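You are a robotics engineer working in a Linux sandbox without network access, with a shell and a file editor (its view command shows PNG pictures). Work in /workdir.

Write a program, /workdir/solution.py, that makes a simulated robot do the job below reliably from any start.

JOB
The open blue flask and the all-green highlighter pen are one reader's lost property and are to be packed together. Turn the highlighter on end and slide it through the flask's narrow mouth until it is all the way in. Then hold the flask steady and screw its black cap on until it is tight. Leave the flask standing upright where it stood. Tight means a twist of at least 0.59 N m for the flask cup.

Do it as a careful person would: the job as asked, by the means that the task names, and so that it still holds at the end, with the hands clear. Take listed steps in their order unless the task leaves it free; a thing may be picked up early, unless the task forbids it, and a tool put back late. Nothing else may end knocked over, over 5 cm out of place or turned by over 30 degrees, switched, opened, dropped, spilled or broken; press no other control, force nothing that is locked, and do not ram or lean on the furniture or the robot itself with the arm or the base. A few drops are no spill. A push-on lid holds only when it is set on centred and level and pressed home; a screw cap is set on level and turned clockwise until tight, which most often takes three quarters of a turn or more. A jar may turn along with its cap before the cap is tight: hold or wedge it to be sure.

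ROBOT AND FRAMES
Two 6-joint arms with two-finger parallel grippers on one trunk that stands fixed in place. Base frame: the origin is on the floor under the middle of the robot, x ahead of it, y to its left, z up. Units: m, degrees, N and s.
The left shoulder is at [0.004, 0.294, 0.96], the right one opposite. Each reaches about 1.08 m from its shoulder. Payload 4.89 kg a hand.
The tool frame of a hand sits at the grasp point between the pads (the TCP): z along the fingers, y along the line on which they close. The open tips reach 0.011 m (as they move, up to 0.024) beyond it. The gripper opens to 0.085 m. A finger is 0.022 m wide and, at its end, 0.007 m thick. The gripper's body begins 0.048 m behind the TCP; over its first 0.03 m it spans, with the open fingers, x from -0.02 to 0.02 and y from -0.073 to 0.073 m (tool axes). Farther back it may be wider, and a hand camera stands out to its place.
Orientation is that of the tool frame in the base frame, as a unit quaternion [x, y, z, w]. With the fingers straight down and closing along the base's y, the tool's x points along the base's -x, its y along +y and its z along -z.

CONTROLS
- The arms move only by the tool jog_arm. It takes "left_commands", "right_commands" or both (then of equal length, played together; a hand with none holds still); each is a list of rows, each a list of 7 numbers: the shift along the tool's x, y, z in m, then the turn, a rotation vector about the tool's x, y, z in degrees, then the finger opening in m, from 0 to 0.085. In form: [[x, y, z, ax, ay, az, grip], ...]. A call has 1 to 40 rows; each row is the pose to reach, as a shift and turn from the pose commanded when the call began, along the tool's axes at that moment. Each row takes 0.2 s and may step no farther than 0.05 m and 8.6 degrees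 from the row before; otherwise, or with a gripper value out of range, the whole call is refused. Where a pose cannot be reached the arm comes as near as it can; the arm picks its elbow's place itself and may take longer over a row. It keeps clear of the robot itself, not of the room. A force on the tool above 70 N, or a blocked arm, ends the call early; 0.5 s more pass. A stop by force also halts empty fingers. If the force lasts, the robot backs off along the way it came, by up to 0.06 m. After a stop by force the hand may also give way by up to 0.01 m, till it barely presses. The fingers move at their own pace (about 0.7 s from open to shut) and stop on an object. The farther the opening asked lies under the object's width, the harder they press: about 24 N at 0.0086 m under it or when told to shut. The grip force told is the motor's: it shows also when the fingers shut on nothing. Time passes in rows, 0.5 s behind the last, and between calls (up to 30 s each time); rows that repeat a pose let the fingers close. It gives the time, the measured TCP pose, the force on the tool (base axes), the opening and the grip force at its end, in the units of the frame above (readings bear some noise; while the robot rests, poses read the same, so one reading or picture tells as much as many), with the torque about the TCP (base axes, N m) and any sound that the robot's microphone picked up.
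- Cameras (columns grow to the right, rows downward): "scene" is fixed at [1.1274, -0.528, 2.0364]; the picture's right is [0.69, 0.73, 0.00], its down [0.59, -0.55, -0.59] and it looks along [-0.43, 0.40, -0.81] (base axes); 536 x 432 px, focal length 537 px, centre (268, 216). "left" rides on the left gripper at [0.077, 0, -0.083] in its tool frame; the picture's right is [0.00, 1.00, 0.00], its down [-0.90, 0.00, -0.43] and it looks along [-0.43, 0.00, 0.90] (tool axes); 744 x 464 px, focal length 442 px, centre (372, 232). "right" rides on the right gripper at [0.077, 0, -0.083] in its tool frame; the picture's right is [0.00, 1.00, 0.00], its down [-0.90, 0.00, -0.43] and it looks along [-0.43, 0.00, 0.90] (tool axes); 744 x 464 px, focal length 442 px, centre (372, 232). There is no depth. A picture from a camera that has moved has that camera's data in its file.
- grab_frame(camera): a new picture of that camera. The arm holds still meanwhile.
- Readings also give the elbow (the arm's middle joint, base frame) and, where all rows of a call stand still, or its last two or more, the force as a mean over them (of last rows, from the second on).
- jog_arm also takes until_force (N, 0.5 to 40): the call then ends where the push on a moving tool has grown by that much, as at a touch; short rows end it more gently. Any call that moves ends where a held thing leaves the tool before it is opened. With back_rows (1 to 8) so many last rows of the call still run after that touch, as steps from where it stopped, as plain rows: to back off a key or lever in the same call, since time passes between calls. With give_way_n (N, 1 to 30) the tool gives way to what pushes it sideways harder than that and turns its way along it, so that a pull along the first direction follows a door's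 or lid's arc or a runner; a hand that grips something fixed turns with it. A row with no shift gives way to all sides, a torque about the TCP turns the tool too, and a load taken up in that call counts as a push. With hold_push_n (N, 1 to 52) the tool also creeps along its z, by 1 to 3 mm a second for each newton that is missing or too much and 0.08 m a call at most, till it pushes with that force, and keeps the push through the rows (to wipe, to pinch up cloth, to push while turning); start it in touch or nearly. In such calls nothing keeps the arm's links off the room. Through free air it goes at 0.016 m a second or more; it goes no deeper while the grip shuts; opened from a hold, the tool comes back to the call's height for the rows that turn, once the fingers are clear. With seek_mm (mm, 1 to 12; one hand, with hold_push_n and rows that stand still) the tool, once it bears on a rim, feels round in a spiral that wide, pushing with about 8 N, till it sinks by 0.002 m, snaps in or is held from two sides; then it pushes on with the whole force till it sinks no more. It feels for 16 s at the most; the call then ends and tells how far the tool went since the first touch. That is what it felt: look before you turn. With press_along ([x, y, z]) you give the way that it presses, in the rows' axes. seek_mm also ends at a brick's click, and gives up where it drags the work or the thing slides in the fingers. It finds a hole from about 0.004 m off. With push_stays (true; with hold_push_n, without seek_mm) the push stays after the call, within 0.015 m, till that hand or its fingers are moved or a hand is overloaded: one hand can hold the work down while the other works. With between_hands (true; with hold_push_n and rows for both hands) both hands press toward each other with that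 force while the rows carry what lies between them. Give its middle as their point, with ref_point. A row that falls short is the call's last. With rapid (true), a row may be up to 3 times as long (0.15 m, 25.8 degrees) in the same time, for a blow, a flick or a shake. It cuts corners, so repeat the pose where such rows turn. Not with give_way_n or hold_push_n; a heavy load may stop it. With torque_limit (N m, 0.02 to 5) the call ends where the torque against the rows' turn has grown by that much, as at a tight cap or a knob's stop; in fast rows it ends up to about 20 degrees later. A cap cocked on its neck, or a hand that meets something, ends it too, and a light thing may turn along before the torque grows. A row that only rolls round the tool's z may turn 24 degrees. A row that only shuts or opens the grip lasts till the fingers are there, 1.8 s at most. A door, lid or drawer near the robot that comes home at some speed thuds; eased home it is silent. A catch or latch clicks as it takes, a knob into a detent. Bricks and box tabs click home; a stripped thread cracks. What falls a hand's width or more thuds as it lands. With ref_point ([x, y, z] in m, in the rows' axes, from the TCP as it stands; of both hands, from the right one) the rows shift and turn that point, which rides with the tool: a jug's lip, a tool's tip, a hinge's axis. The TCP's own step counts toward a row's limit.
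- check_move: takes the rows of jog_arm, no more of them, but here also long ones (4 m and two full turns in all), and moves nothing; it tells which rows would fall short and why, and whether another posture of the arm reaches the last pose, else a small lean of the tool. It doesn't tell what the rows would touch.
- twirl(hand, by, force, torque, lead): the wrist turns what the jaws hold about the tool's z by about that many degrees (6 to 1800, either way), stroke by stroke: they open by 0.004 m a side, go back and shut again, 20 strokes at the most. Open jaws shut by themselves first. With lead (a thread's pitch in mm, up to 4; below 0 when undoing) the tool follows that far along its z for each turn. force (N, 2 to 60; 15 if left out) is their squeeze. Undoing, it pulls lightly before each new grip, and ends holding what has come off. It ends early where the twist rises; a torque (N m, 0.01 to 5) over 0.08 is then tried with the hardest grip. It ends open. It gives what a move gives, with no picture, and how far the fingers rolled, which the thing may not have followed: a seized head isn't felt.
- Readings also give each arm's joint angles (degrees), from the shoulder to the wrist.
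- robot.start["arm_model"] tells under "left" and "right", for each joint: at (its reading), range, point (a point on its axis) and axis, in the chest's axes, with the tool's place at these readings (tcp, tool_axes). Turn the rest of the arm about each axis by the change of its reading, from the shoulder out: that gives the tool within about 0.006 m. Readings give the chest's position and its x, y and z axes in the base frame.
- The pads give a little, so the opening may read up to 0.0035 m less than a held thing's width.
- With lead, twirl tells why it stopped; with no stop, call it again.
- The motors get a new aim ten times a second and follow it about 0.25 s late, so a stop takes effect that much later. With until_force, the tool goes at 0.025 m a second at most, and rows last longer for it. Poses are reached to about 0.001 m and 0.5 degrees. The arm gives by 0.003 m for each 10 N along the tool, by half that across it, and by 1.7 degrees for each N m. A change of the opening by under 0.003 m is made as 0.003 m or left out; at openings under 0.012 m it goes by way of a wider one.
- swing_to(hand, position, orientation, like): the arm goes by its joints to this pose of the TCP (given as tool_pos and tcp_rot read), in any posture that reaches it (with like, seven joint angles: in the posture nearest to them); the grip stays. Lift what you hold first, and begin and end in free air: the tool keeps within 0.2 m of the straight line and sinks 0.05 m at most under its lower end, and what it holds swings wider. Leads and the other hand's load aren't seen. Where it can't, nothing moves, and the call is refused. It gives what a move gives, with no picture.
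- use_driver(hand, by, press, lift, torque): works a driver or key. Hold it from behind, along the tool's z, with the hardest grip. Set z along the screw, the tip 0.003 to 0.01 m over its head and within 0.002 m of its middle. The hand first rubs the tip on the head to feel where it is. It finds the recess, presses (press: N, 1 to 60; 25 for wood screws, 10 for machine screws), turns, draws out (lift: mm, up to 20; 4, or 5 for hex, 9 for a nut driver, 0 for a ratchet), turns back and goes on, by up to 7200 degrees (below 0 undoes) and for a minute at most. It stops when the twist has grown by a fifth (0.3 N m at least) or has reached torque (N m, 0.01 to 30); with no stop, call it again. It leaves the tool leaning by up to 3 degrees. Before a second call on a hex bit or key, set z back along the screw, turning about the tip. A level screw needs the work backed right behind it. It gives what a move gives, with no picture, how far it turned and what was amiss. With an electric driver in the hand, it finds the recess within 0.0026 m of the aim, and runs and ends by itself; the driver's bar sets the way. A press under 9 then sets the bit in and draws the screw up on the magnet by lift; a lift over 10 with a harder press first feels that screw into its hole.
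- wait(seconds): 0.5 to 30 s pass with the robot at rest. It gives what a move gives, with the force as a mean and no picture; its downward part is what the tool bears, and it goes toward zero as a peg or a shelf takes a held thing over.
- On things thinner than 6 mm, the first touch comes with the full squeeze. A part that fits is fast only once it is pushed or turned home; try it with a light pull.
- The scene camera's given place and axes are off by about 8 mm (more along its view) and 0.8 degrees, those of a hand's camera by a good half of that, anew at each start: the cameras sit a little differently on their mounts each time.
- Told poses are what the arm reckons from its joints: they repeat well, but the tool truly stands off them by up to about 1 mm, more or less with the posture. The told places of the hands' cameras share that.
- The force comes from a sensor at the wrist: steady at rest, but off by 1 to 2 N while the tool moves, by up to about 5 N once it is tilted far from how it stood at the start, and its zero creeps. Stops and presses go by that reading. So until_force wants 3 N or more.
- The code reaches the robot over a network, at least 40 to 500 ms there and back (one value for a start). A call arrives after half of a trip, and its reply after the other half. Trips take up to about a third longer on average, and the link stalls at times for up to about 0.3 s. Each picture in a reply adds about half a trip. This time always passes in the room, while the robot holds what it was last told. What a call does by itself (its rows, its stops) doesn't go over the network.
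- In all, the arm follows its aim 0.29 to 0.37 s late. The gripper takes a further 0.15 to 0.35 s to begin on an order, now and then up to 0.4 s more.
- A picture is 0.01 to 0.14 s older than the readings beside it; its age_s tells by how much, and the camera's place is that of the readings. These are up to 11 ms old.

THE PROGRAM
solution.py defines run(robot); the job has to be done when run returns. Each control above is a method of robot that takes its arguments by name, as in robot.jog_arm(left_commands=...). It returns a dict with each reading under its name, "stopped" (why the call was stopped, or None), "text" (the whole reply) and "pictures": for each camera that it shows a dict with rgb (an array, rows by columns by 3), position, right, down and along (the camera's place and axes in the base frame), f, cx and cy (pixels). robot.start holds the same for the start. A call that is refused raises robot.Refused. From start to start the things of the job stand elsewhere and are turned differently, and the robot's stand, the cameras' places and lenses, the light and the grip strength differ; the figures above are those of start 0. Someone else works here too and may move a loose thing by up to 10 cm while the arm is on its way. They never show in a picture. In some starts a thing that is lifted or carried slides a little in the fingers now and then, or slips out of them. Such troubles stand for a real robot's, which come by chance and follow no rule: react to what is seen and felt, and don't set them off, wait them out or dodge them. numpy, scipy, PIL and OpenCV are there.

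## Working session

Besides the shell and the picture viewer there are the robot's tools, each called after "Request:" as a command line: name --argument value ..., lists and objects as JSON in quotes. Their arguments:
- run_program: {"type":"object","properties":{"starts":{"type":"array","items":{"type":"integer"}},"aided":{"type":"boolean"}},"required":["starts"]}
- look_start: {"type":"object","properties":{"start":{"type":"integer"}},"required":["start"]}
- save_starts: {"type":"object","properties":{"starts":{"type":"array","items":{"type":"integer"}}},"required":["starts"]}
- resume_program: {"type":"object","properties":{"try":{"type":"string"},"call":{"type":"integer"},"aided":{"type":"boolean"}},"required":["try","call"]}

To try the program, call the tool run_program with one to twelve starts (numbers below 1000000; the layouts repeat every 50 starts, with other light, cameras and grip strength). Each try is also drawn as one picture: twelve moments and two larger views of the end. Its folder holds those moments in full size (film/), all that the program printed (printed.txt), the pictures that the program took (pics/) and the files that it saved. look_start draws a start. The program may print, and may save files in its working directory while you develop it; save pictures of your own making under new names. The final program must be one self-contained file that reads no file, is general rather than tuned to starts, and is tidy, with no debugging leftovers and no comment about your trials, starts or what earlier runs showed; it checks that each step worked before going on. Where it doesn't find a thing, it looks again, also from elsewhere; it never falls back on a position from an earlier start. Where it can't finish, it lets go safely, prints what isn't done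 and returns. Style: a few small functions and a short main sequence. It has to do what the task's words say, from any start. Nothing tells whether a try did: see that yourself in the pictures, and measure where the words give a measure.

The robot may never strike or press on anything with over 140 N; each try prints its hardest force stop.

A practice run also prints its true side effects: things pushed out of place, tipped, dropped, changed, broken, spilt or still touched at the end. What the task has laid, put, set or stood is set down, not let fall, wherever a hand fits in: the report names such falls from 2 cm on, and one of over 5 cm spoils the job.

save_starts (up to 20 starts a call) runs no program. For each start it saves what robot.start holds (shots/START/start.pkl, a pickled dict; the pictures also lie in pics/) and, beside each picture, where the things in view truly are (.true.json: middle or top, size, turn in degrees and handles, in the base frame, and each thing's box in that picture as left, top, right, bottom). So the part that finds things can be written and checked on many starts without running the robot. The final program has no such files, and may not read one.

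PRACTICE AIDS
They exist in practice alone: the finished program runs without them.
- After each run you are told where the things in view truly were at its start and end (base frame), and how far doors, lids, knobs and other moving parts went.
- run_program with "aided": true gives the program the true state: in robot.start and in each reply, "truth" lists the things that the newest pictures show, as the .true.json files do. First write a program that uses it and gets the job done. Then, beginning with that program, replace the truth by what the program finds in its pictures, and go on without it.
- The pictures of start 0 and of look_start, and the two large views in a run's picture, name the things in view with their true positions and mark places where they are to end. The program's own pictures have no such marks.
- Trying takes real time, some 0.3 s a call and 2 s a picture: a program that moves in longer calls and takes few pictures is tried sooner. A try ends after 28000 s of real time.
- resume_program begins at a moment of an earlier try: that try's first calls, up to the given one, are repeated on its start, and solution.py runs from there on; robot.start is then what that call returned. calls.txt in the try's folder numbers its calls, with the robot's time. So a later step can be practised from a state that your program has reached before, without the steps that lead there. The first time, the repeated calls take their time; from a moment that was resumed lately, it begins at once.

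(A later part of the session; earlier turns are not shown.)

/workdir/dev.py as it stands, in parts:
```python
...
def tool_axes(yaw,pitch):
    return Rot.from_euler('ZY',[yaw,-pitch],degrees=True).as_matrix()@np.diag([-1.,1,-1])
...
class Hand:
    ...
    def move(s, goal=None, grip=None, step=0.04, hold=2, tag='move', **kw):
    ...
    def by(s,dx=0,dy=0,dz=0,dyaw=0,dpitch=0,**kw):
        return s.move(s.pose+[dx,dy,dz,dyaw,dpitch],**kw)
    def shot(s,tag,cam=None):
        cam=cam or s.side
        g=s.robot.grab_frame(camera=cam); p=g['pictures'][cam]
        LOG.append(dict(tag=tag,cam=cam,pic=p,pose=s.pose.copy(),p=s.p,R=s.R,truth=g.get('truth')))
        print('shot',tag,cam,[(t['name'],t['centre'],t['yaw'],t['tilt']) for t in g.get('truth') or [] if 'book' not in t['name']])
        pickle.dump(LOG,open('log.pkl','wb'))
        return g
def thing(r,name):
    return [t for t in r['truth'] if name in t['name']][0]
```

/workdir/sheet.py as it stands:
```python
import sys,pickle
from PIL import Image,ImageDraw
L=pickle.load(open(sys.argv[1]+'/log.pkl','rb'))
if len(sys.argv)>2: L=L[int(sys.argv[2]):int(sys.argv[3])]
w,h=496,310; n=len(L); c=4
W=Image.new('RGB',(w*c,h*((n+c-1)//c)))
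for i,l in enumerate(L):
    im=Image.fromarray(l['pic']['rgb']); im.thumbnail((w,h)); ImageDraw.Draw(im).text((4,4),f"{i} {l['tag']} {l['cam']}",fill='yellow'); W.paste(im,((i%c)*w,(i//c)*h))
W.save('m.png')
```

```bash
cd /workdir; sed -i "s/\[(t\['name'\],t\['centre'\],t\['yaw'\],t\['tilt'\]) for t in g.get('truth') or \[\] if 'book' not in t\['name'\]\]/[(t['name'][:9],t['centre'],t.get('yaw'),t.get('tilt')) for t in g.get('truth') or [] if 'flask' in t['name'] or 'high' in t['name']]/" dev.py; grep -n "print('shot" dev.py
```

```text
40:        print('shot',tag,cam,[(t['name'][:9],t['centre'],t.get('yaw'),t.get('tilt')) for t in g.get('truth') or [] if 'flask' in t['name'] or 'high' in t['name']])
```

Request:
run_program --starts '[3]' --aided true

```text
start 3: the program ran to its end; ended at 112 s after 45 calls; force stops 0; side effects: none; picture: runs/007_start3/film.png
truly, at the start (base frame, m): highlighter middle [0.417, 0.374, 0.758], turned 81.0 degrees; vacuum flask middle [0.379, -0.081, 0.876], turned 34.0 degrees
truly, at the end (base frame, m): highlighter middle [0.417, 0.374, 0.758], turned 81.0 degrees; vacuum flask middle [0.378, -0.08, 0.876], turned 19.0 degrees; flask cup middle [0.378, -0.08, 0.982], turned -97.0 degrees; marker pen middle [0.35, 0.057, 0.759], turned -90.0 degrees; fanned book middle [0.73, 0.138, 0.853], turned -71.0 degrees
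for
       ['fingers rolled: 220.0', 'strokes: 4', 'stopped: the twist at the wrist rose to the torque asked for']
time_s: 101.2
left_tool_pos: [0.3761, -0.0769, 0.8902]
left_tcp_rot: [0.394, 0.718, -0.276, 0.503]
left_wrist_force: [0.3, -2.1, -0.9]
left_mean force: [-0.08, -2.39, -0.75]
left_ft_torque: [-0.01, 0.03, -0.09]
left_width: 0.072
left_finger_force: 35.1
left_joint angles: [35.8, 42.9, 0.0, 135.6, 247.1, 69.7, -7.8]
left_elbow: [0.2899, 0.245, 1.2721]
right_tool_pos: [0.3784, -0.0806, 0.982]
right_tcp_rot: [-0.456, 0.89, 0.001, -0.002]
right_wrist_force: [0.2, 0.1, 0.0]
right_mean force: [0.32, 0.25, -0.02]
right_ft_torque: [-0.01, 0.02, -0.01]
right_width: 0.0852
right_finger_force: 0.0
right_joint angles: [30.0, -1.5, 0.0, 115.7, 113.9, 89.9, -24.3]
right_elbow: [0.047, -0.4201, 1.385]
chest position: [-0.0001, 0.0, 0.9601]
chest axes: [[1.0, 0.0, 0.0], [0.0, 1.0, 0.0], [0.0, 0.0, 1.0]]
fingers rolled: 220.0
strokes: 4
stopped: the twist at the wrist rose to the torque asked for
shot twirled right [('highlight', [0.417, 0.374, 0.758], 81.0, 0), ('vacuum fl', [0.379, -0.08, 0.877], 19.0, 0), ('flask cup', [0.379, -0.08, 0.982], -97.0, 0)]
move right t 103.2 pose [ 0.3784 -0.0806  0.982  54.2573 -0.1517] F [-0.1, 0.2, 0.0] T [-0.02, 0.0, 0.0] w 0.0852 0.1 q [30.0, -1.5, 0.0, 115.7, 113.9, 89.9, -24.3]  
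move right t 105.1 pose [ 0.3775 -0.0805  1.0817 54.2575 -0.0025] F [0.3, 0.2, 0.0] T [-0.01, 0.04, -0.03] w 0.0852 0.2 q [30.3, -5.7, 0.0, 104.4, 98.8, 90.2, -24.1]  
shot done right [('highlight', [0.417, 0.374, 0.758], 81.0, 0), ('vacuum fl', [0.379, -0.08, 0.877], 19.0, 0), ('flask cup', [0.379, -0.08, 0.982], -97.0, 0)]
move left t 107.8 pose [  0.3761  -0.0769   0.8902 -57.5101  70.026 ] F [0.7, -2.1, -1.3] T [0.01, 0.05, -0.04] w 0.0852 0.1 q [35.8, 42.8, 0.0, 135.6, 247.1, 69.7, -7.8]  
move left t 109.6 pose [  0.32     0.0115   0.8899 -57.5101  70.026 ] F [0.5, -2.2, -1.1] T [0.01, 0.02, -0.02] w 0.0852 0.1 q [26.1, 46.9, 0.0, 152.5, 266.4, 60.7, -11.8]  
shot done left [('highlight', [0.417, 0.374, 0.758], 81.0, 0), ('vacuum fl', [0.378, -0.08, 0.876], 19.0, 0), ('flask cup', [0.378, -0.08, 0.982], -97.0, 0)]
move left t 111.9 pose [  0.3207   0.0118   1.0103 -57.8924  49.884 ] F [0.4, -1.2, -0.6] T [0.12, 0.05, -0.08] w 0.0852 0.1 q [30.5, -9.4, 0.0, 146.2, 183.3, 69.3, -18.2]  
shot done left [('highlight', [0.417, 0.374, 0.758], 81.0, 0), ('vacuum fl', [0.378, -0.08, 0.876], 19.0, 0), ('flask cup', [0.378, -0.08, 0.982], -97.0, 0)]
```

```bash
cd /workdir; cut -c1-330 runs/007_start3/printed.txt | head -62 | sed 's/ q \[[^]]*\]//'; python3 sheet.py runs/007_start3
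```

```text
move right t 3.2 pose [ 0.3197 -0.3003  0.8999  0.      0.1146] F [0.6, -0.1, 0.1] T [0.02, 0.09, 0.0] w 0.0852 0.1  
move right t 9.3 pose [ 0.3204 -0.2996  0.7802  0.      0.1146] F [0.0, 0.4, 0.8] T [-0.05, 0.0, -0.01] w 0.0852 0.1  
shot cap_around right [('highlight', [0.417, 0.374, 0.758], 81.0, 0), ('vacuum fl', [0.379, -0.081, 0.876], 34.0, 0), ('flask cup', [0.32, -0.3, 0.783], -90.0, 0)]
close right t 12.2 pose [ 0.3204 -0.2996  0.7805  0.      0.1146] F [-0.3, -0.1, 0.9] T [0.03, -0.03, 0.0] w 0.074 35.3  
shot cap_grasped right [('highlight', [0.417, 0.374, 0.758], 81.0, 0), ('vacuum fl', [0.379, -0.081, 0.876], 34.0, 0), ('flask cup', [0.32, -0.3, 0.783], -90.0, 0)]
move right t 15.4 pose [ 0.3205 -0.2996  1.0801  0.      0.1146] F [0.4, -0.2, -0.9] T [0.05, 0.06, 0.0] w 0.0736 34.8  
shot cap_lifted right [('highlight', [0.417, 0.374, 0.758], 81.0, 0), ('vacuum fl', [0.379, -0.081, 0.876], 34.0, 0), ('flask cup', [0.321, -0.299, 1.082], -90.0, 0)]
move left t 19.6 pose [  0.3193   0.0119   1.1    -57.4719  69.9628] F [0.7, -1.7, -1.0] T [0.02, 0.07, -0.08] w 0.0852 0.1  
move left t 22.1 pose [  0.3203   0.0119   0.8897 -57.4341  70.2032] F [0.7, -1.8, -0.6] T [0.06, 0.09, -0.05] w 0.0852 0.1  
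move left t 27.6 pose [  0.3764  -0.0771   0.8899 -57.4142  69.9176] F [1.0, -1.9, -1.2] T [0.01, 0.06, -0.08] w 0.0852 0.1  
shot around left [('highlight', [0.417, 0.374, 0.758], 81.0, 0), ('vacuum fl', [0.379, -0.081, 0.876], 34.0, 0), ('flask cup', [0.321, -0.299, 1.082], -90.0, 0)]
close left t 30.4 pose [  0.3762  -0.077    0.8901 -57.5994  69.989 ] F [0.1, -1.6, -1.1] T [0.09, 0.04, -0.03] w 0.0736 36.2  
shot held left [('highlight', [0.417, 0.374, 0.758], 81.0, 0), ('vacuum fl', [0.379, -0.081, 0.877], 34.0, 0), ('flask cup', [0.321, -0.299, 1.082], -90.0, 0)]
move right t 33.3 pose [ 0.319  -0.0813  1.0595  0.      0.1146] F [0.3, -0.5, -0.4] T [0.07, 0.03, -0.01] w 0.0736 33.8  
shot cap_offset_a right [('highlight', [0.417, 0.374, 0.758], 81.0, 0), ('vacuum fl', [0.379, -0.081, 0.877], 34.0, 0), ('flask cup', [0.319, -0.081, 1.062], -90.0, 0)]
move right t 35.8 pose [ 0.4399 -0.0809  1.0599  0.1142 -0.3437] F [-0.6, 0.3, -0.5] T [-0.06, -0.08, -0.01] w 0.0736 33.3  
shot cap_offset_b right [('highlight', [0.417, 0.374, 0.758], 81.0, 0), ('vacuum fl', [0.379, -0.081, 0.877], 34.0, 0), ('flask cup', [0.44, -0.081, 1.062], -90.0, 1)]
move right t 37.9 pose [ 0.3785 -0.0813  1.0449  0.     -0.    ] F [0.6, 0.3, -0.5] T [-0.03, 0.08, -0.01] w 0.0736 32.9  
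shot cap_over right [('highlight', [0.417, 0.374, 0.758], 81.0, 0), ('vacuum fl', [0.379, -0.081, 0.877], 34.0, 0), ('flask cup', [0.379, -0.081, 1.047], -90.0, 0)]
shot cap_over scene [('highlight', [0.417, 0.374, 0.758], 81.0, 0), ('vacuum fl', [0.379, -0.081, 0.877], 34.0, 0), ('flask cup', [0.379, -0.081, 1.047], -90.0, 0)]
move right t 43.0 pose [ 0.3792 -0.0811  0.984   0.      0.1146] F [-0.1, 0.1, 0.9] T [-0.03, -0.03, -0.01] w 0.0736 33.5 STOP stopped in row 18 (right hand): the force on the tool changed by as much as was asked; the commanded pose now lies on the row's line, as far along as the too
       ["stopped in row 18 (right hand): the force on the tool changed by as much as was asked; the commanded pose now lies on the row's line, as far along as the tool got"]
shot cap_on right [('highlight', [0.417, 0.374, 0.758], 81.0, 0), ('vacuum fl', [0.379, -0.081, 0.877], 34.0, 0), ('flask cup', [0.379, -0.081, 0.986], -90.0, 0)]
shot cap_on scene [('highlight', [0.417, 0.374, 0.758], 81.0, 0), ('vacuum fl', [0.379, -0.081, 0.877], 34.0, 0), ('flask cup', [0.379, -0.081, 0.986], -90.0, 0)]
push right t 45.8 pose [ 0.3792 -0.081   0.984   0.      0.1146] F [-1.2, -1.0, 7.9] T [-0.08, 0.03, -0.01] w 0.0736 32.8  
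shot cap_pushed right [('highlight', [0.417, 0.374, 0.758], 81.0, 0), ('vacuum fl', [0.379, -0.081, 0.877], 34.0, 0), ('flask cup', [0.379, -0.081, 0.986], -90.0, 0)]
turn right t 48.1 pose [  0.3791  -0.081    0.9839 -15.0605   0.1136] F [-1.0, -1.4, 7.6] T [-0.01, 0.1, 0.08] w 0.0736 32.6  
turn right t 49.9 pose [  0.3791  -0.081    0.9837 -30.0179   0.251 ] F [-2.0, -1.9, 10.2] T [0.01, 0.05, 0.08] w 0.0736 33.4  
turn right t 51.8 pose [  0.3791  -0.0811   0.9835 -45.1341   0.2555] F [-1.3, -1.4, 10.0] T [-0.06, 0.16, 0.06] w 0.0736 33.6  
turn right t 53.7 pose [  0.3792  -0.081    0.9833 -59.9022   0.1566] F [-1.1, -1.1, 8.1] T [-0.05, 0.09, 0.06] w 0.0736 33.2  
turn right t 55.5 pose [  0.3791  -0.081    0.9831 -75.207    0.2516] F [-1.1, -1.0, 7.7] T [-0.05, 0.08, 0.07] w 0.0736 33.0  
turn right t 57.4 pose [  0.3791  -0.081    0.9829 -90.1621   0.1621] F [-1.4, -1.5, 10.1] T [-0.03, 0.11, 0.08] w 0.0736 32.9  
turn right t 59.3 pose [   0.3791   -0.081     0.9828 -105.2053    0.1607] F [-1.2, -1.2, 8.1] T [-0.03, 0.06, 0.09] w 0.0736 33.1  
turn right t 61.2 pose [   0.379    -0.0811    0.9827 -119.8994    0.2556] F [-1.2, -1.9, 10.0] T [0.03, 0.12, 0.06] w 0.0736 32.6  
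turn right t 63.1 pose [   0.379    -0.0811    0.9825 -134.9718    0.1058] F [-1.4, -1.5, 10.0] T [-0.05, 0.11, 0.08] w 0.0736 33.2  
shot turned right [('highlight', [0.417, 0.374, 0.758], 81.0, 0), ('vacuum fl', [0.379, -0.081, 0.877], 34.0, 0), ('flask cup', [0.379, -0.081, 0.984], 135.0, 0)]
twirl right t 101.2 pose [ 0.3784 -0.0806  0.982  54.2573 -0.1517] F [0.2, 0.1, 0.0] T [-0.01, 0.02, -0.01] w 0.0852 0.0 STOP the twist at the wrist rose to the torque asked for
       ['fingers rolled: 220.0', 'strokes: 4', 'stopped: the twist at the wrist rose to the torque asked for']
time_s: 101.2
left_tool_pos: [0.3761, -0.0769, 0.8902]
left_tcp_rot: [0.394, 0.718, -0.276, 0.503]
left_wrist_force: [0.3, -2.1, -0.9]
left_mean force: [-0.08, -2.39, -0.75]
left_ft_torque: [-0.01, 0.03, -0.09]
left_width: 0.072
left_finger_force: 35.1
left_joint angles: [35.8, 42.9, 0.0, 135.6, 247.1, 69.7, -7.8]
left_elbow: [0.2899, 0.245, 1.2721]
right_tool_pos: [0.3784, -0.0806, 0.982]
right_tcp_rot: [-0.456, 0.89, 0.001, -0.002]
right_wrist_force: [0.2, 0.1, 0.0]
right_mean force: [0.32, 0.25, -0.02]
right_ft_torque: [-0.01, 0.02, -0.01]
right_width: 0.0852
right_finger_force: 0.0
right_joint angles: [30.0, -1.5, 0.0, 115.7, 113.9, 89.9, -24.3]
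right_elbow: [0.047, -0.4201, 1.385]
chest position: [-0.0001, 0.0, 0.9601]
chest axes: [[1.0, 0.0, 0.0], [0.0, 1.0, 0.0], [0.0, 0.0, 1.0]]
fingers rolled: 220.0
strokes: 4
stopped: the twist at the wrist rose to the torque asked for
```

View /workdir/m.png

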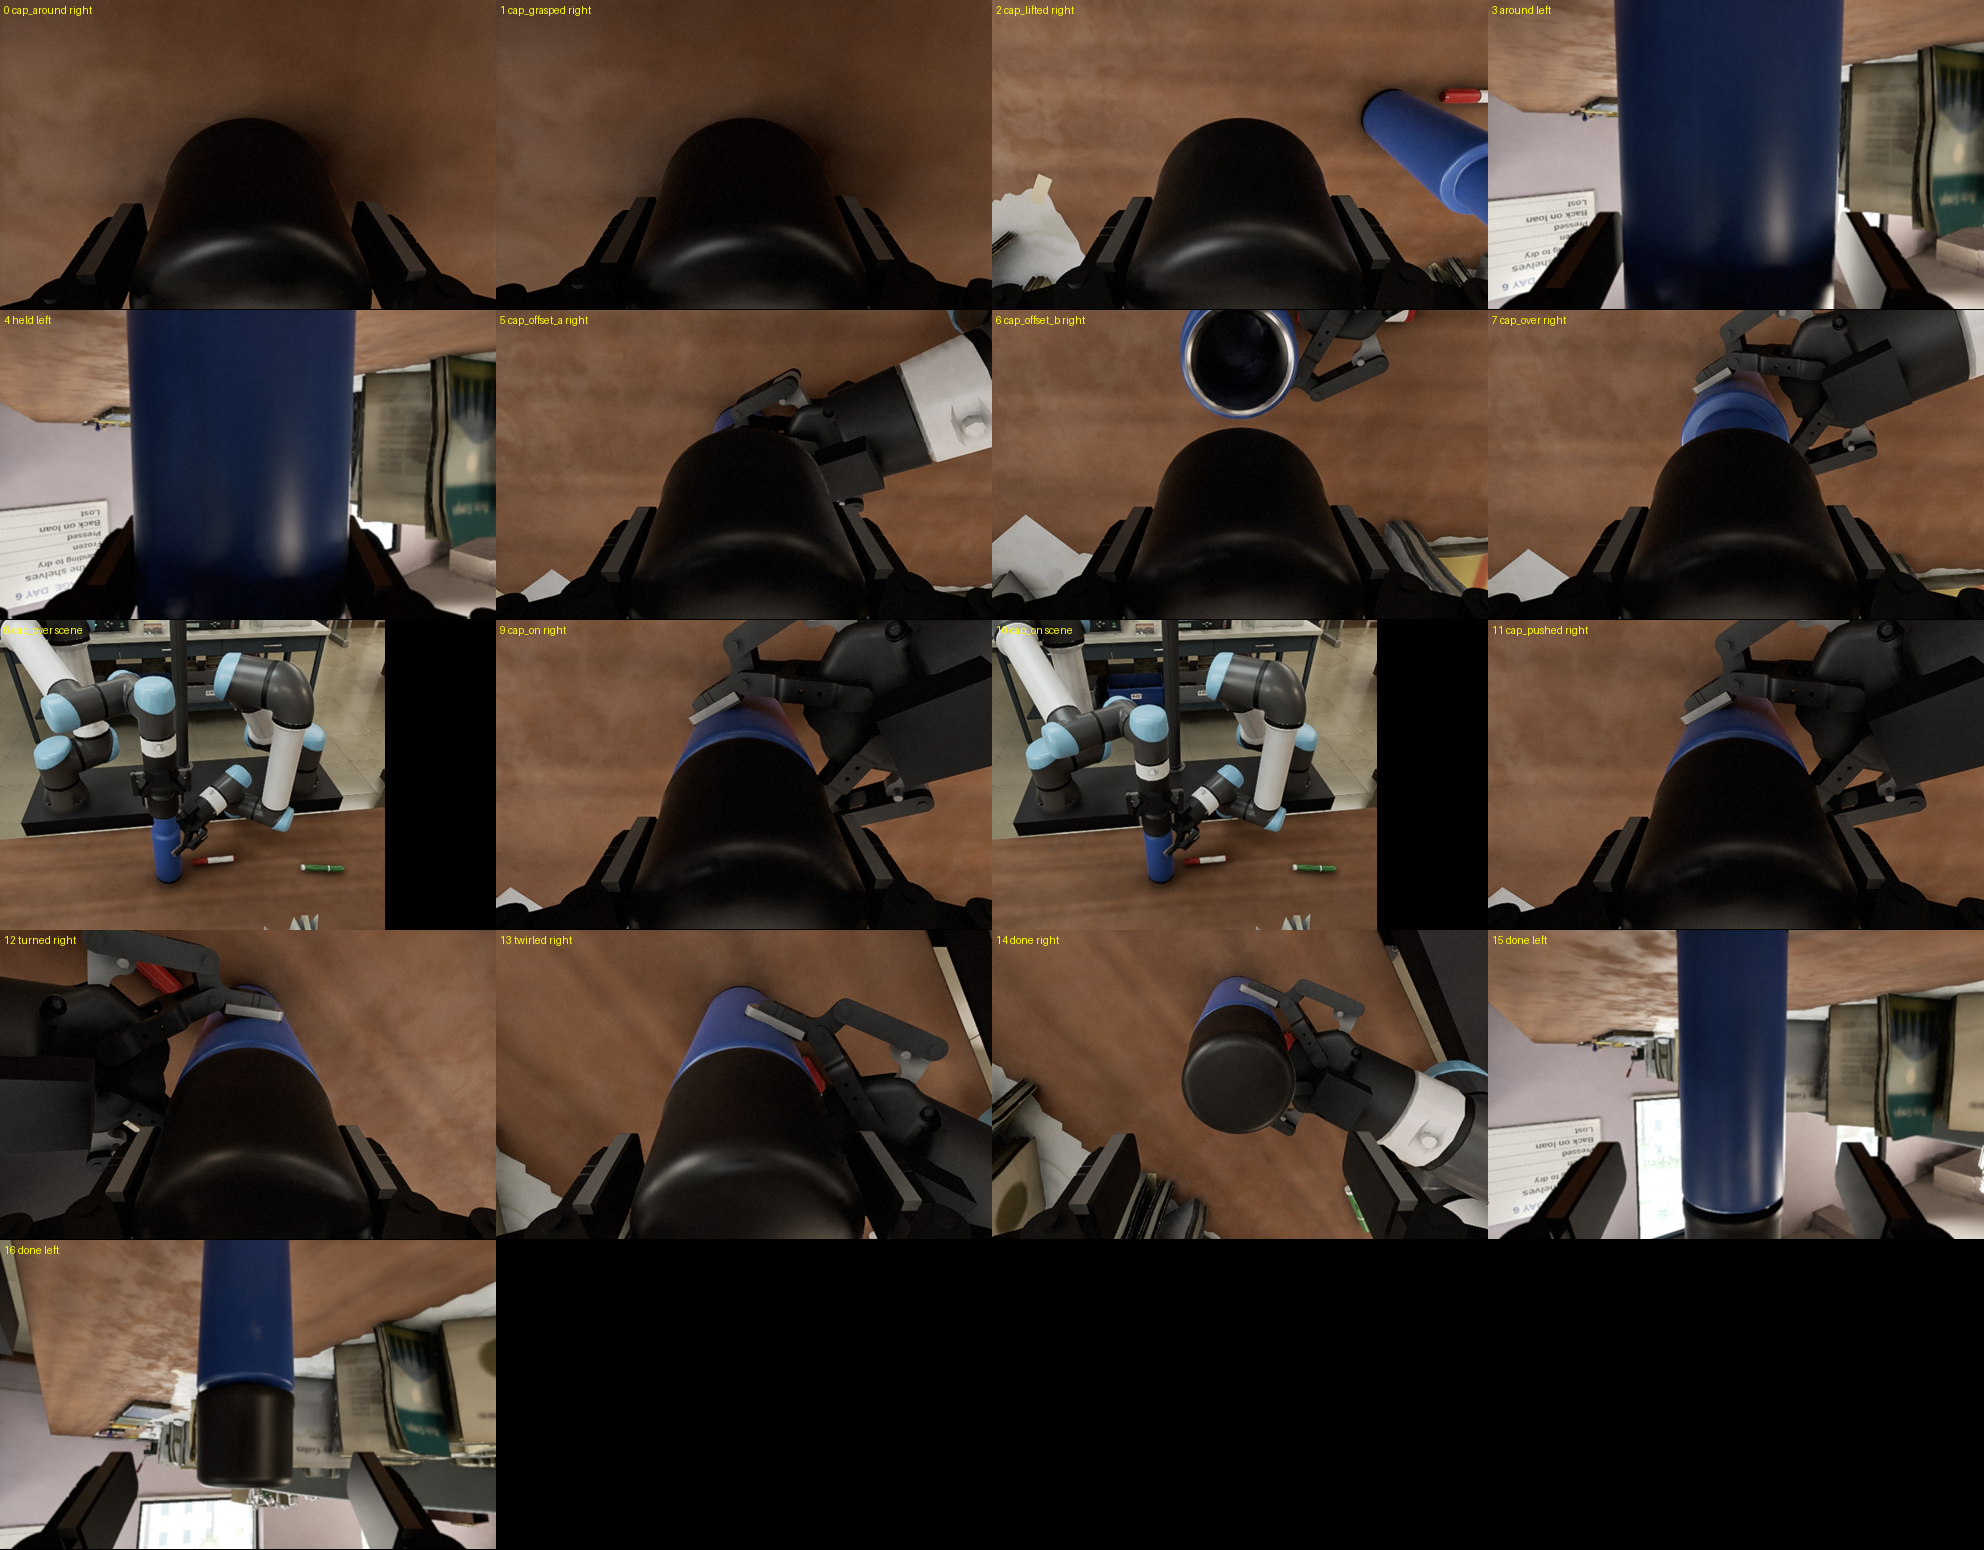

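```bash
cd /workdir; tail -18 runs/007_start3/calls.txt; cat > solution.py <<'E'
import sys; sys.path.insert(0,'/workdir')
from dev import *
def run(robot):
    print(robot.start.keys())
    R = Hand(robot, 'right'); L = Hand(robot, 'left')
    R.say=lambda tag: None
    def rep():
        r=R.r
        print('yaw %.1f z %.4f'%(R.pose[3],R.pose[2]),'T',r['right_ft_torque'],'TL',r['left_ft_torque'],'F',r['right_wrist_force'],r['left_width'],r['right_width'],r['left_finger_force'],r['right_finger_force'],[(t['centre'],t['yaw']) for t in r['truth'] if 'flask' in t['name']],r['stopped'], r.get('heard'))
    R.move(grip=0.085,hold=3); R.by(dyaw=270); R.move(grip=0.0,hold=3); rep()
    R.by(dyaw=-150,hold_push_n=8); rep()
    for k in range(30):
        R.by(dyaw=-4,hold_push_n=8,hold=3); rep()
        if abs(R.r['right_ft_torque'][2])>1.3: break
    R.move(hold=10); rep()
    R.move(grip=0.085,hold=3); rep()
E
```

```text
28 51.8 s jog_arm
29 53.7 s jog_arm
30 55.5 s jog_arm
31 57.4 s jog_arm
32 59.3 s jog_arm
33 61.2 s jog_arm
34 63.1 s jog_arm
35 63.3 s grab_frame
36 101.2 s twirl
37 101.4 s grab_frame
38 103.2 s jog_arm
39 105.1 s jog_arm
40 105.4 s grab_frame
41 107.8 s jog_arm
42 109.6 s jog_arm
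43 109.9 s grab_frame
44 111.9 s jog_arm
45 112.1 s grab_frame
```

Request:
resume_program --try "runs/007_start3" --call 34 --aided true

```text
start 3: the program ran to its end; ended at 131 s after 32 calls; force stops 0; side effects: left vacuum flask is still touched; picture: runs/008_start3/film.png
truly, at the start (base frame, m): highlighter middle [0.417, 0.374, 0.758], turned 81.0 degrees; vacuum flask middle [0.379, -0.081, 0.876], turned 34.0 degrees
truly, at the end (base frame, m): highlighter middle [0.417, 0.374, 0.758], turned 81.0 degrees; vacuum flask middle [0.378, -0.079, 0.877], turned 14.0 degrees; flask cup middle [0.378, -0.079, 0.982], turned -110.0 degrees; marker pen middle [0.35, 0.057, 0.759], turned -90.0 degrees; fanned book middle [0.73, 0.138, 0.853], turned -71.0 degrees; fanned book middle [0.76, -0.202, 0.865], turned -53.0 degrees
 [-0.04, 0.05, -0.56] F [-2.0, -2.2, 9.2] 0.0736 0.0764 36.1 32.3 [([0.379, -0.081, 0.877], 33.0), ([0.379, -0.081, 0.982], -70.0)] None None
yaw -73.7 z 0.9784 T [0.17, -0.17, 0.56] TL [0.06, 0.07, -0.58] F [-2.2, -2.0, 10.3] 0.0736 0.0764 35.9 31.5 [([0.379, -0.081, 0.877], 33.0), ([0.379, -0.08, 0.982], -73.0)] None None
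yaw -77.7 z 0.9785 T [0.21, 0.11, 0.62] TL [0.04, 0.0, -0.71] F [-1.7, -2.0, 8.2] 0.0736 0.0764 35.7 31.6 [([0.379, -0.081, 0.877], 33.0), ([0.379, -0.08, 0.982], -77.0)] None None
yaw -81.2 z 0.9785 T [0.26, -0.02, 0.84] TL [0.04, 0.1, -0.8] F [-3.9, -1.6, 7.5] 0.0736 0.0764 35.1 31.1 [([0.379, -0.08, 0.877], 32.0), ([0.379, -0.08, 0.982], -81.0)] None None
yaw -85.4 z 0.9785 T [0.19, 0.12, 0.88] TL [0.06, 0.1, -0.84] F [-3.5, -0.6, 8.1] 0.0736 0.076 35.6 31.3 [([0.379, -0.08, 0.877], 31.0), ([0.379, -0.08, 0.982], -85.0)] None None
yaw -89.2 z 0.9785 T [0.25, -0.06, 0.94] TL [0.07, 0.03, -0.84] F [-3.2, 1.5, 7.4] 0.0736 0.076 35.5 31.0 [([0.379, -0.08, 0.877], 30.0), ([0.379, -0.08, 0.982], -89.0)] None None
yaw -93.5 z 0.9786 T [-0.09, -0.03, 0.8] TL [-0.01, 0.01, -0.71] F [-3.0, 1.6, 8.2] 0.0732 0.076 34.0 30.9 [([0.378, -0.08, 0.877], 26.0), ([0.378, -0.08, 0.982], -93.0)] None None
yaw -97.9 z 0.9786 T [-0.06, 0.07, 0.41] TL [0.1, -0.14, -0.38] F [-0.9, 0.9, 7.4] 0.0728 0.076 32.2 31.1 [([0.379, -0.08, 0.877], 22.0), ([0.379, -0.081, 0.982], -98.0)] None None
yaw -101.4 z 0.9786 T [-0.07, 0.1, 0.7] TL [0.04, -0.05, -0.7] F [-2.4, -1.0, 8.0] 0.072 0.076 29.9 30.6 [([0.379, -0.08, 0.876], 19.0), ([0.379, -0.08, 0.982], -101.0)] None None
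yaw -105.1 z 0.9787 T [-0.02, -0.12, 1.11] TL [0.1, 0.06, -1.06] F [-3.8, 0.3, 8.1] 0.072 0.076 30.3 30.0 [([0.379, -0.08, 0.877], 17.0), ([0.379, -0.08, 0.982], -105.0)] None None
yaw -108.4 z 0.9786 T [0.06, 0.08, 1.26] TL [0.31, -0.01, -1.24] F [-4.6, 1.0, 8.5] 0.072 0.076 31.0 30.6 [([0.378, -0.08, 0.877], 16.0), ([0.379, -0.08, 0.982], -108.0)] None None
yaw -112.6 z 0.9788 T [0.19, -0.1, 1.34] TL [0.07, 0.14, -1.25] F [-4.2, 0.9, 7.7] 0.0732 0.076 33.1 30.1 [([0.378, -0.08, 0.877], 12.0), ([0.379, -0.08, 0.982], -112.0)] None None
yaw -113.0 z 0.9787 T [-0.06, -0.15, 1.12] TL [0.09, 0.07, -1.2] F [-5.3, -1.3, 8.7] 0.0732 0.0756 33.4 29.8 [([0.379, -0.08, 0.877], 12.0), ([0.379, -0.08, 0.982], -112.0)] None None
yaw -115.0 z 0.9755 T [-0.04, -0.02, 0.01] TL [0.08, -0.05, 0.03] F [-0.3, 0.3, 0.4] 0.0732 0.0852 34.0 0.3 [([0.378, -0.079, 0.877], 14.0), ([0.378, -0.079, 0.982], -110.0)] None None
```

```bash
cd /workdir; cut -c1-330 runs/008_start3/printed.txt | head -22
```

```text
dict_keys(['stopped', 'text', 'time_s', 'left_tool_pos', 'left_tcp_rot', 'left_wrist_force', 'left_mean force', 'left_ft_torque', 'left_width', 'left_finger_force', 'left_joint angles', 'left_elbow', 'right_tool_pos', 'right_tcp_rot', 'right_wrist_force', 'right_mean force', 'right_ft_torque', 'right_width', 'right_finger_force'
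yaw 134.8 z 0.9801 T [-0.02, -0.01, 0.0] TL [-0.02, 0.12, -0.04] F [-1.4, -1.1, 3.4] 0.0736 0.0772 35.7 34.4 [([0.379, -0.081, 0.877], 34.0), ([0.379, -0.081, 0.984], 135.0)] None None
yaw -14.9 z 0.9786 T [-0.03, 0.12, 0.06] TL [0.04, 0.1, -0.13] F [-2.4, -0.4, 8.2] 0.0736 0.0768 35.9 33.6 [([0.379, -0.081, 0.877], 34.0), ([0.379, -0.081, 0.983], -15.0)] None None
yaw -19.0 z 0.9786 T [-0.06, 0.01, 0.06] TL [0.1, 0.08, -0.09] F [-1.3, -0.4, 8.1] 0.0736 0.0768 35.2 33.6 [([0.379, -0.081, 0.877], 34.0), ([0.379, -0.081, 0.983], -19.0)] None None
yaw -22.8 z 0.9785 T [-0.02, -0.01, 0.06] TL [-0.04, 0.04, -0.13] F [-1.3, -0.9, 8.3] 0.0736 0.0768 35.4 32.9 [([0.379, -0.081, 0.877], 34.0), ([0.379, -0.081, 0.983], -23.0)] None None
yaw -26.7 z 0.9785 T [0.02, 0.03, 0.06] TL [0.03, 0.02, -0.09] F [-1.4, -1.0, 8.3] 0.0736 0.0768 35.2 33.0 [([0.379, -0.081, 0.877], 34.0), ([0.379, -0.081, 0.983], -27.0)] None None
yaw -30.7 z 0.9785 T [0.31, 0.1, 0.0] TL [-0.01, -0.05, 0.01] F [-0.8, -1.5, 8.4] 0.0736 0.0768 35.7 33.0 [([0.379, -0.081, 0.877], 34.0), ([0.379, -0.081, 0.983], -31.0)] None None
yaw -34.9 z 0.9785 T [0.03, 0.11, 0.04] TL [-0.04, -0.05, -0.12] F [-1.3, -1.3, 9.1] 0.0736 0.0768 35.6 32.8 [([0.379, -0.081, 0.877], 34.0), ([0.379, -0.081, 0.983], -35.0)] None None
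yaw -38.8 z 0.9785 T [0.0, 0.03, 0.06] TL [0.09, 0.29, -0.33] F [-1.6, -0.8, 8.7] 0.0736 0.0768 35.9 32.7 [([0.379, -0.081, 0.877], 34.0), ([0.379, -0.081, 0.982], -39.0)] None None
yaw -43.1 z 0.9785 T [0.31, -0.03, 0.06] TL [0.07, 0.16, -0.06] F [-1.3, -1.1, 7.8] 0.0736 0.0764 35.5 33.1 [([0.379, -0.081, 0.877], 34.0), ([0.379, -0.081, 0.982], -43.0)] None None
yaw -46.7 z 0.9785 T [0.0, 0.05, 0.07] TL [-0.05, -0.02, -0.07] F [-0.5, -0.6, 7.5] 0.0736 0.0764 35.8 32.7 [([0.379, -0.081, 0.876], 34.0), ([0.379, -0.081, 0.982], -47.0)] None None
yaw -50.7 z 0.9784 T [-0.06, 0.01, 0.07] TL [0.07, 0.23, -0.2] F [-1.1, -1.0, 8.3] 0.0736 0.0764 35.2 32.0 [([0.379, -0.081, 0.876], 34.0), ([0.379, -0.081, 0.982], -51.0)] None None
yaw -54.9 z 0.9784 T [0.3, -0.06, 0.05] TL [-0.03, 0.04, -0.13] F [-0.8, -1.5, 7.4] 0.0736 0.0764 35.8 32.1 [([0.379, -0.081, 0.877], 34.0), ([0.379, -0.081, 0.982], -55.0)] None None
yaw -58.8 z 0.9784 T [-0.05, 0.04, -0.01] TL [0.06, -0.12, 0.05] F [-1.3, -0.3, 8.0] 0.0736 0.0764 36.2 32.4 [([0.379, -0.081, 0.877], 34.0), ([0.379, -0.081, 0.982], -59.0)] None None
yaw -62.9 z 0.9784 T [0.24, 0.14, 0.05] TL [0.16, 0.09, 0.01] F [-1.0, -1.2, 8.7] 0.0736 0.0764 35.7 31.8 [([0.379, -0.081, 0.877], 34.0), ([0.379, -0.081, 0.982], -63.0)] None None
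yaw -66.7 z 0.9784 T [0.21, 0.1, 0.23] TL [0.14, 0.13, -0.24] F [-1.9, -1.9, 8.8] 0.0736 0.0764 35.6 32.0 [([0.379, -0.081, 0.877], 34.0), ([0.379, -0.081, 0.982], -67.0)] None None
yaw -70.0 z 0.9784 T [0.02, 0.08, 0.43] TL [-0.04, 0.05, -0.56] F [-2.0, -2.2, 9.2] 0.0736 0.0764 36.1 32.3 [([0.379, -0.081, 0.877], 33.0), ([0.379, -0.081, 0.982], -70.0)] None None
yaw -73.7 z 0.9784 T [0.17, -0.17, 0.56] TL [0.06, 0.07, -0.58] F [-2.2, -2.0, 10.3] 0.0736 0.0764 35.9 31.5 [([0.379, -0.081, 0.877], 33.0), ([0.379, -0.08, 0.982], -73.0)] None None
yaw -77.7 z 0.9785 T [0.21, 0.11, 0.62] TL [0.04, 0.0, -0.71] F [-1.7, -2.0, 8.2] 0.0736 0.0764 35.7 31.6 [([0.379, -0.081, 0.877], 33.0), ([0.379, -0.08, 0.982], -77.0)] None None
yaw -81.2 z 0.9785 T [0.26, -0.02, 0.84] TL [0.04, 0.1, -0.8] F [-3.9, -1.6, 7.5] 0.0736 0.0764 35.1 31.1 [([0.379, -0.08, 0.877], 32.0), ([0.379, -0.08, 0.982], -81.0)] None None
yaw -85.4 z 0.9785 T [0.19, 0.12, 0.88] TL [0.06, 0.1, -0.84] F [-3.5, -0.6, 8.1] 0.0736 0.076 35.6 31.3 [([0.379, -0.08, 0.877], 31.0), ([0.379, -0.08, 0.982], -85.0)] None None
yaw -89.2 z 0.9785 T [0.25, -0.06, 0.94] TL [0.07, 0.03, -0.84] F [-3.2, 1.5, 7.4] 0.0736 0.076 35.5 31.0 [([0.379, -0.08, 0.877], 30.0), ([0.379, -0.08, 0.982], -89.0)] None None
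```

```bash
cd /workdir; cat > solution.py <<'E'
def run(robot):
    r=robot.jog_arm(left_commands=[[0,0,0,0,0,0,0]]*5,right_commands=[[0,0,0,0,0,0,0]]*5)
    r=robot.wait(seconds=0.5)
    print(r['left_finger_force'],r['right_finger_force'],r['left_width'],r['right_width'])
    robot.jog_arm(left_commands=[[0,0,0,0,0,0,0.085]]*2,right_commands=[[0,0,0,0,0,0,0.085]]*2)
E
```

```text
(no output)
```

Request:
run_program --starts '[0,1,2,3,4,5,6,7,8,9,10,11]' --aided true

```text
start 0: the program ran to its end; ended at 6 s after 3 calls; force stops 0; side effects: none; picture: runs/009_start0/film.png
truly, at the start (base frame, m): highlighter middle [0.684, 0.388, 0.758], turned 21.0 degrees; vacuum flask middle [0.729, -0.105, 0.876], turned 155.0 degrees
truly, at the end (base frame, m): highlighter middle [0.684, 0.388, 0.758], turned 21.0 degrees; vacuum flask middle [0.729, -0.105, 0.876], turned 155.0 degrees
18.5 19.0 0.0 0.0

start 1: the program ran to its end; ended at 5 s after 3 calls; force stops 0; side effects: none; picture: runs/009_start1/film.png
truly, at the start (base frame, m): highlighter middle [0.232, 0.197, 0.758], turned 150.0 degrees; vacuum flask middle [0.3, -0.034, 0.876], turned -43.0 degrees
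truly, at the end (base frame, m): highlighter middle [0.232, 0.197, 0.758], turned 150.0 degrees; vacuum flask middle [0.3, -0.034, 0.876], turned -43.0 degrees
18.0 18.9 0.0 0.0

start 2: the program ran to its end; ended at 6 s after 3 calls; force stops 0; side effects: none; picture: runs/009_start2/film.png
truly, at the start (base frame, m): highlighter middle [0.417, 0.55, 0.758], turned -116.0 degrees; vacuum flask middle [0.353, -0.072, 0.876], turned -19.0 degrees
truly, at the end (base frame, m): highlighter middle [0.417, 0.55, 0.758], turned -116.0 degrees; vacuum flask middle [0.353, -0.072, 0.876], turned -19.0 degrees
23.9 24.0 0.0 0.0

start 3: the program ran to its end; ended at 6 s after 3 calls; force stops 0; side effects: none; picture: runs/009_start3/film.png
truly, at the start (base frame, m): highlighter middle [0.417, 0.374, 0.758], turned 81.0 degrees; vacuum flask middle [0.379, -0.081, 0.876], turned 34.0 degrees
truly, at the end (base frame, m): highlighter middle [0.417, 0.374, 0.758], turned 81.0 degrees; vacuum flask middle [0.379, -0.081, 0.876], turned 34.0 degrees
28.7 28.3 0.0 0.0

start 4: the program ran to its end; ended at 6 s after 3 calls; force stops 0; side effects: none; picture: runs/009_start4/film.png
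truly, at the start (base frame, m): highlighter middle [0.375, 0.389, 0.758], turned -141.0 degrees; vacuum flask middle [0.326, -0.147, 0.876], turned 140.0 degrees
truly, at the end (base frame, m): highlighter middle [0.375, 0.389, 0.758], turned -141.0 degrees; vacuum flask middle [0.326, -0.147, 0.876], turned 140.0 degrees
29.5 27.7 0.0 0.0

start 5: the program ran to its end; ended at 6 s after 3 calls; force stops 0; side effects: none; picture: runs/009_start5/film.png
truly, at the start (base frame, m): highlighter middle [0.349, 0.376, 0.758], turned -168.0 degrees; vacuum flask middle [0.413, -0.344, 0.876], turned 171.0 degrees
truly, at the end (base frame, m): highlighter middle [0.349, 0.376, 0.758], turned -168.0 degrees; vacuum flask middle [0.413, -0.344, 0.876], turned 171.0 degrees
26.5 29.0 0.0 0.0

start 6: the program ran to its end; ended at 6 s after 3 calls; force stops 0; side effects: none; picture: runs/009_start6/film.png
truly, at the start (base frame, m): highlighter middle [0.349, 0.645, 0.758], turned 48.0 degrees; vacuum flask middle [0.313, -0.112, 0.876], turned 73.0 degrees
truly, at the end (base frame, m): highlighter middle [0.349, 0.645, 0.758], turned 48.0 degrees; vacuum flask middle [0.313, -0.112, 0.876], turned 73.0 degrees
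16.7 25.7 0.0 0.0

start 7: the program ran to its end; ended at 6 s after 3 calls; force stops 0; side effects: none; picture: runs/009_start7/film.png
truly, at the start (base frame, m): highlighter middle [0.35, 0.09, 0.758], turned 7.0 degrees; vacuum flask middle [0.401, -0.192, 0.876], turned 32.0 degrees
truly, at the end (base frame, m): highlighter middle [0.35, 0.09, 0.758], turned 7.0 degrees; vacuum flask middle [0.401, -0.192, 0.876], turned 32.0 degrees
33.1 29.2 0.0 0.0

start 8: the program ran to its end; ended at 7 s after 3 calls; force stops 0; side effects: none; picture: runs/009_start8/film.png
truly, at the start (base frame, m): highlighter middle [0.683, 0.377, 0.758], turned -106.0 degrees; vacuum flask middle [0.734, -0.106, 0.876], turned 135.0 degrees
truly, at the end (base frame, m): highlighter middle [0.683, 0.377, 0.758], turned -106.0 degrees; vacuum flask middle [0.734, -0.106, 0.876], turned 135.0 degrees
33.8 33.6 0.0 0.0

start 9: the program ran to its end; ended at 7 s after 3 calls; force stops 0; side effects: none; picture: runs/009_start9/film.png
truly, at the start (base frame, m): highlighter middle [0.375, 0.41, 0.758], turned 124.0 degrees; vacuum flask middle [0.365, -0.204, 0.876], turned 129.0 degrees
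truly, at the end (base frame, m): highlighter middle [0.375, 0.41, 0.758], turned 124.0 degrees; vacuum flask middle [0.365, -0.204, 0.876], turned 129.0 degrees
25.4 21.9 0.0 0.0

start 10: the program ran to its end; ended at 6 s after 3 calls; force stops 0; side effects: none; picture: runs/009_start10/film.png
truly, at the start (base frame, m): highlighter middle [0.481, 0.248, 0.758], turned 151.0 degrees; vacuum flask middle [0.466, -0.057, 0.876], turned 88.0 degrees
truly, at the end (base frame, m): highlighter middle [0.481, 0.248, 0.758], turned 151.0 degrees; vacuum flask middle [0.466, -0.057, 0.876], turned 88.0 degrees
21.0 22.5 0.0 0.0

start 11: the program ran to its end; ended at 6 s after 3 calls; force stops 0; side effects: none; picture: runs/009_start11/film.png
truly, at the start (base frame, m): highlighter middle [0.473, 0.086, 0.758], turned -116.0 degrees; vacuum flask middle [0.273, -0.043, 0.876], turned -33.0 degrees
truly, at the end (base frame, m): highlighter middle [0.473, 0.086, 0.758], turned -116.0 degrees; vacuum flask middle [0.273, -0.043, 0.876], turned -33.0 degrees
23.8 24.1 0.0 0.0
```

```bash
cd /workdir; cat > solution.py <<'E'
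import sys; sys.path.insert(0,'/workdir')
from dev import *
def run(robot):
    R = Hand(robot, 'right'); L = Hand(robot, 'left')
    F=np.array(thing(robot.start,'vacuum')['centre'])
    az=np.degrees(np.arctan2(F[1]-0.42,F[0]-0.06)); zt=tool_axes(az,90)[:,2]
    C=np.array(thing(R.shot('a'),'cup')['centre'])
    R.move([*C[:2],0.9,0,0])
    R.move([*C[:2],0.78,0,0],step=0.01)
    R.move(grip=0.0,hold=4,tag='close')
    R.by(dz=0.27)
    L.move([*(F-0.11*zt)[:2],1.1,az,70])
    L.move([*(F-0.11*zt)[:2],0.89,az,70])
    L.move([*(F-0.005*zt)[:2],0.89,az,70],step=0.01)
    L.move(grip=0.0,hold=4,tag='close')
    R.move([F[0],F[1],1.045,150,0])
    R.move([F[0],F[1],0.96,150,0],step=0.004,until_force=6)
    R.by(dyaw=-200,hold_push_n=8,torque_limit=0.3)
    R.move(grip=0.085,hold=3); R.by(dyaw=200); R.move(grip=0.0,hold=3)
    R.by(dyaw=-200,hold_push_n=8,torque_limit=0.25)
    R.say=lambda tag: None
    def rep():
        r=R.r
        print('yaw %.1f z %.4f'%(R.pose[3],R.pose[2]),'T',r['right_ft_torque'],'TL',r['left_ft_torque'],'F',r['right_wrist_force'],r['left_width'],r['right_width'],r['left_finger_force'],r['right_finger_force'],[(t['centre'],t['yaw']) for t in r['truth'] if 'flask' in t['name']],r['stopped'], r.get('heard'))
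    rep()
    for push in (4,20,35):
      print('push',push)
      for k in range(12):
        R.by(dyaw=-4,hold_push_n=push,hold=3); rep()
    R.move(grip=0.085,hold=3); rep()
E
```

```text
(no output)
```

Request:
run_program --starts '[0]' --aided true

```text
start 0: the program crashed; ended at 0 s after 1 calls; force stops 0; side effects: none; picture: runs/010_start0/film.png
truly, at the start (base frame, m): highlighter middle [0.684, 0.388, 0.758], turned 21.0 degrees; vacuum flask middle [0.729, -0.105, 0.876], turned 155.0 degrees
truly, at the end (base frame, m): highlighter middle [0.684, 0.388, 0.758], turned 21.0 degrees; vacuum flask middle [0.729, -0.105, 0.876], turned 155.0 degrees
shot a right [('highlight', [0.684, 0.388, 0.758], 21.0, 0), ('vacuum fl', [0.729, -0.105, 0.876], 155.0, 0)]
Traceback (most recent call last):
  File "solution.py", line 7, in run
    C=np.array(thing(R.shot('a'),'cup')['centre'])
               ~~~~~^^^^^^^^^^^^^^^^^^^
  File "/workdir/dev.py", line 44, in thing
    return [t for t in r['truth'] if name in t['name']][0]
           ~~~~~~~~~~~~~~~~~~~~~~~~~~~~~~~~~~~~~~~~~~~~^^^
IndexError: list index out of range
```

```bash
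cd /workdir; sed -i "s/    C=np.array(thing(R.shot/    R.move([0.76,-0.347,0.95,0,0]); C=np.array(thing(R.shot/" solution.py
```

```text
(no output)
```

Request:
run_program --starts '[0]' --aided true

```text
start 0: the program ran to its end; ended at 123 s after 54 calls; force stops 0; side effects: left vacuum flask is still touched; left vacuum flask/cap is still touched; picture: runs/011_start0/film.png
truly, at the start (base frame, m): highlighter middle [0.684, 0.388, 0.758], turned 21.0 degrees; vacuum flask middle [0.729, -0.105, 0.876], turned 155.0 degrees
truly, at the end (base frame, m): highlighter middle [0.684, 0.388, 0.758], turned 21.0 degrees; vacuum flask middle [0.73, -0.105, 0.877], turned 38.0 degrees; flask cup middle [0.73, -0.105, 0.982], turned -56.0 degrees; marker pen middle [0.68, 0.05, 0.759], turned -90.0 degrees
073 0.0733 22.2 22.1 [([0.729, -0.105, 0.876], 85.0), ([0.729, -0.105, 0.982], -10.0)] None None
push 35
yaw -85.9 z 0.9796 T [0.05, -0.06, 1.36] TL [-0.05, -0.02, -1.07] F [-3.0, -1.7, 33.7] 0.0736 0.0733 23.8 22.2 [([0.73, -0.104, 0.876], 81.0), ([0.73, -0.104, 0.982], -14.0)] None None
yaw -90.3 z 0.9796 T [0.09, -0.08, 1.14] TL [-0.05, -0.08, -0.86] F [-4.1, -2.0, 35.5] 0.0736 0.0733 23.8 22.7 [([0.73, -0.104, 0.876], 77.0), ([0.73, -0.104, 0.982], -18.0)] None None
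yaw -94.8 z 0.9796 T [0.11, -0.09, 0.88] TL [0.01, -0.13, -0.77] F [-3.7, 1.9, 35.5] 0.0736 0.0733 22.9 22.7 [([0.73, -0.104, 0.877], 73.0), ([0.73, -0.104, 0.982], -22.0)] None None
yaw -99.4 z 0.9796 T [0.16, -0.1, 0.66] TL [-0.02, 0.02, -0.53] F [-4.0, -1.8, 33.9] 0.073 0.0733 21.3 23.1 [([0.73, -0.104, 0.876], 68.0), ([0.73, -0.104, 0.982], -27.0)] None None
yaw -102.8 z 0.9799 T [-0.06, 0.2, 0.96] TL [0.01, -0.04, -0.65] F [-2.3, -0.8, 34.4] 0.072 0.0733 19.7 22.7 [([0.73, -0.105, 0.876], 65.0), ([0.73, -0.105, 0.982], -30.0)] None None
yaw -106.1 z 0.9799 T [0.1, 0.06, 1.33] TL [-0.02, -0.11, -1.12] F [-3.8, -1.6, 35.9] 0.0723 0.0733 20.9 23.0 [([0.73, -0.104, 0.876], 61.0), ([0.73, -0.104, 0.982], -33.0)] None None
yaw -110.1 z 0.9798 T [-0.01, -0.15, 1.31] TL [-0.04, -0.07, -1.12] F [-3.9, -1.7, 35.4] 0.0733 0.0733 22.8 22.9 [([0.73, -0.104, 0.876], 58.0), ([0.73, -0.104, 0.982], -37.0)] None None
yaw -114.7 z 0.9799 T [0.15, -0.04, 0.97] TL [-0.01, -0.07, -0.76] F [-1.2, -0.3, 35.7] 0.0736 0.0733 23.7 23.1 [([0.73, -0.104, 0.876], 53.0), ([0.73, -0.104, 0.982], -42.0)] None None
yaw -118.7 z 0.9800 T [0.11, -0.2, 0.98] TL [-0.03, -0.09, -0.77] F [-3.4, -3.8, 36.1] 0.0736 0.0733 23.5 23.2 [([0.73, -0.105, 0.876], 49.0), ([0.73, -0.105, 0.982], -46.0)] None None
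yaw -122.6 z 0.9798 T [0.19, -0.17, 1.02] TL [-0.04, -0.13, -0.74] F [-5.5, -1.7, 35.7] 0.0733 0.0733 23.4 22.8 [([0.729, -0.104, 0.876], 45.0), ([0.729, -0.104, 0.982], -49.0)] None None
yaw -127.8 z 0.9798 T [0.02, 0.1, 0.44] TL [-0.04, -0.06, -0.48] F [-0.1, 0.5, 33.7] 0.0723 0.0736 19.8 22.9 [([0.73, -0.104, 0.877], 40.0), ([0.73, -0.104, 0.982], -55.0)] None None
yaw -130.6 z 0.9799 T [0.13, -0.12, 1.03] TL [0.02, -0.15, -0.7] F [-5.4, -1.9, 36.5] 0.072 0.0736 20.5 23.2 [([0.73, -0.104, 0.876], 37.0), ([0.73, -0.104, 0.982], -57.0)] None None
yaw -132.4 z 0.9699 T [0.13, 0.07, 0.12] TL [-0.06, -0.21, -0.46] F [0.2, -1.2, 16.9] 0.072 0.087 19.6 2.4 [([0.73, -0.105, 0.877], 38.0), ([0.73, -0.105, 0.982], -56.0)] None None
```

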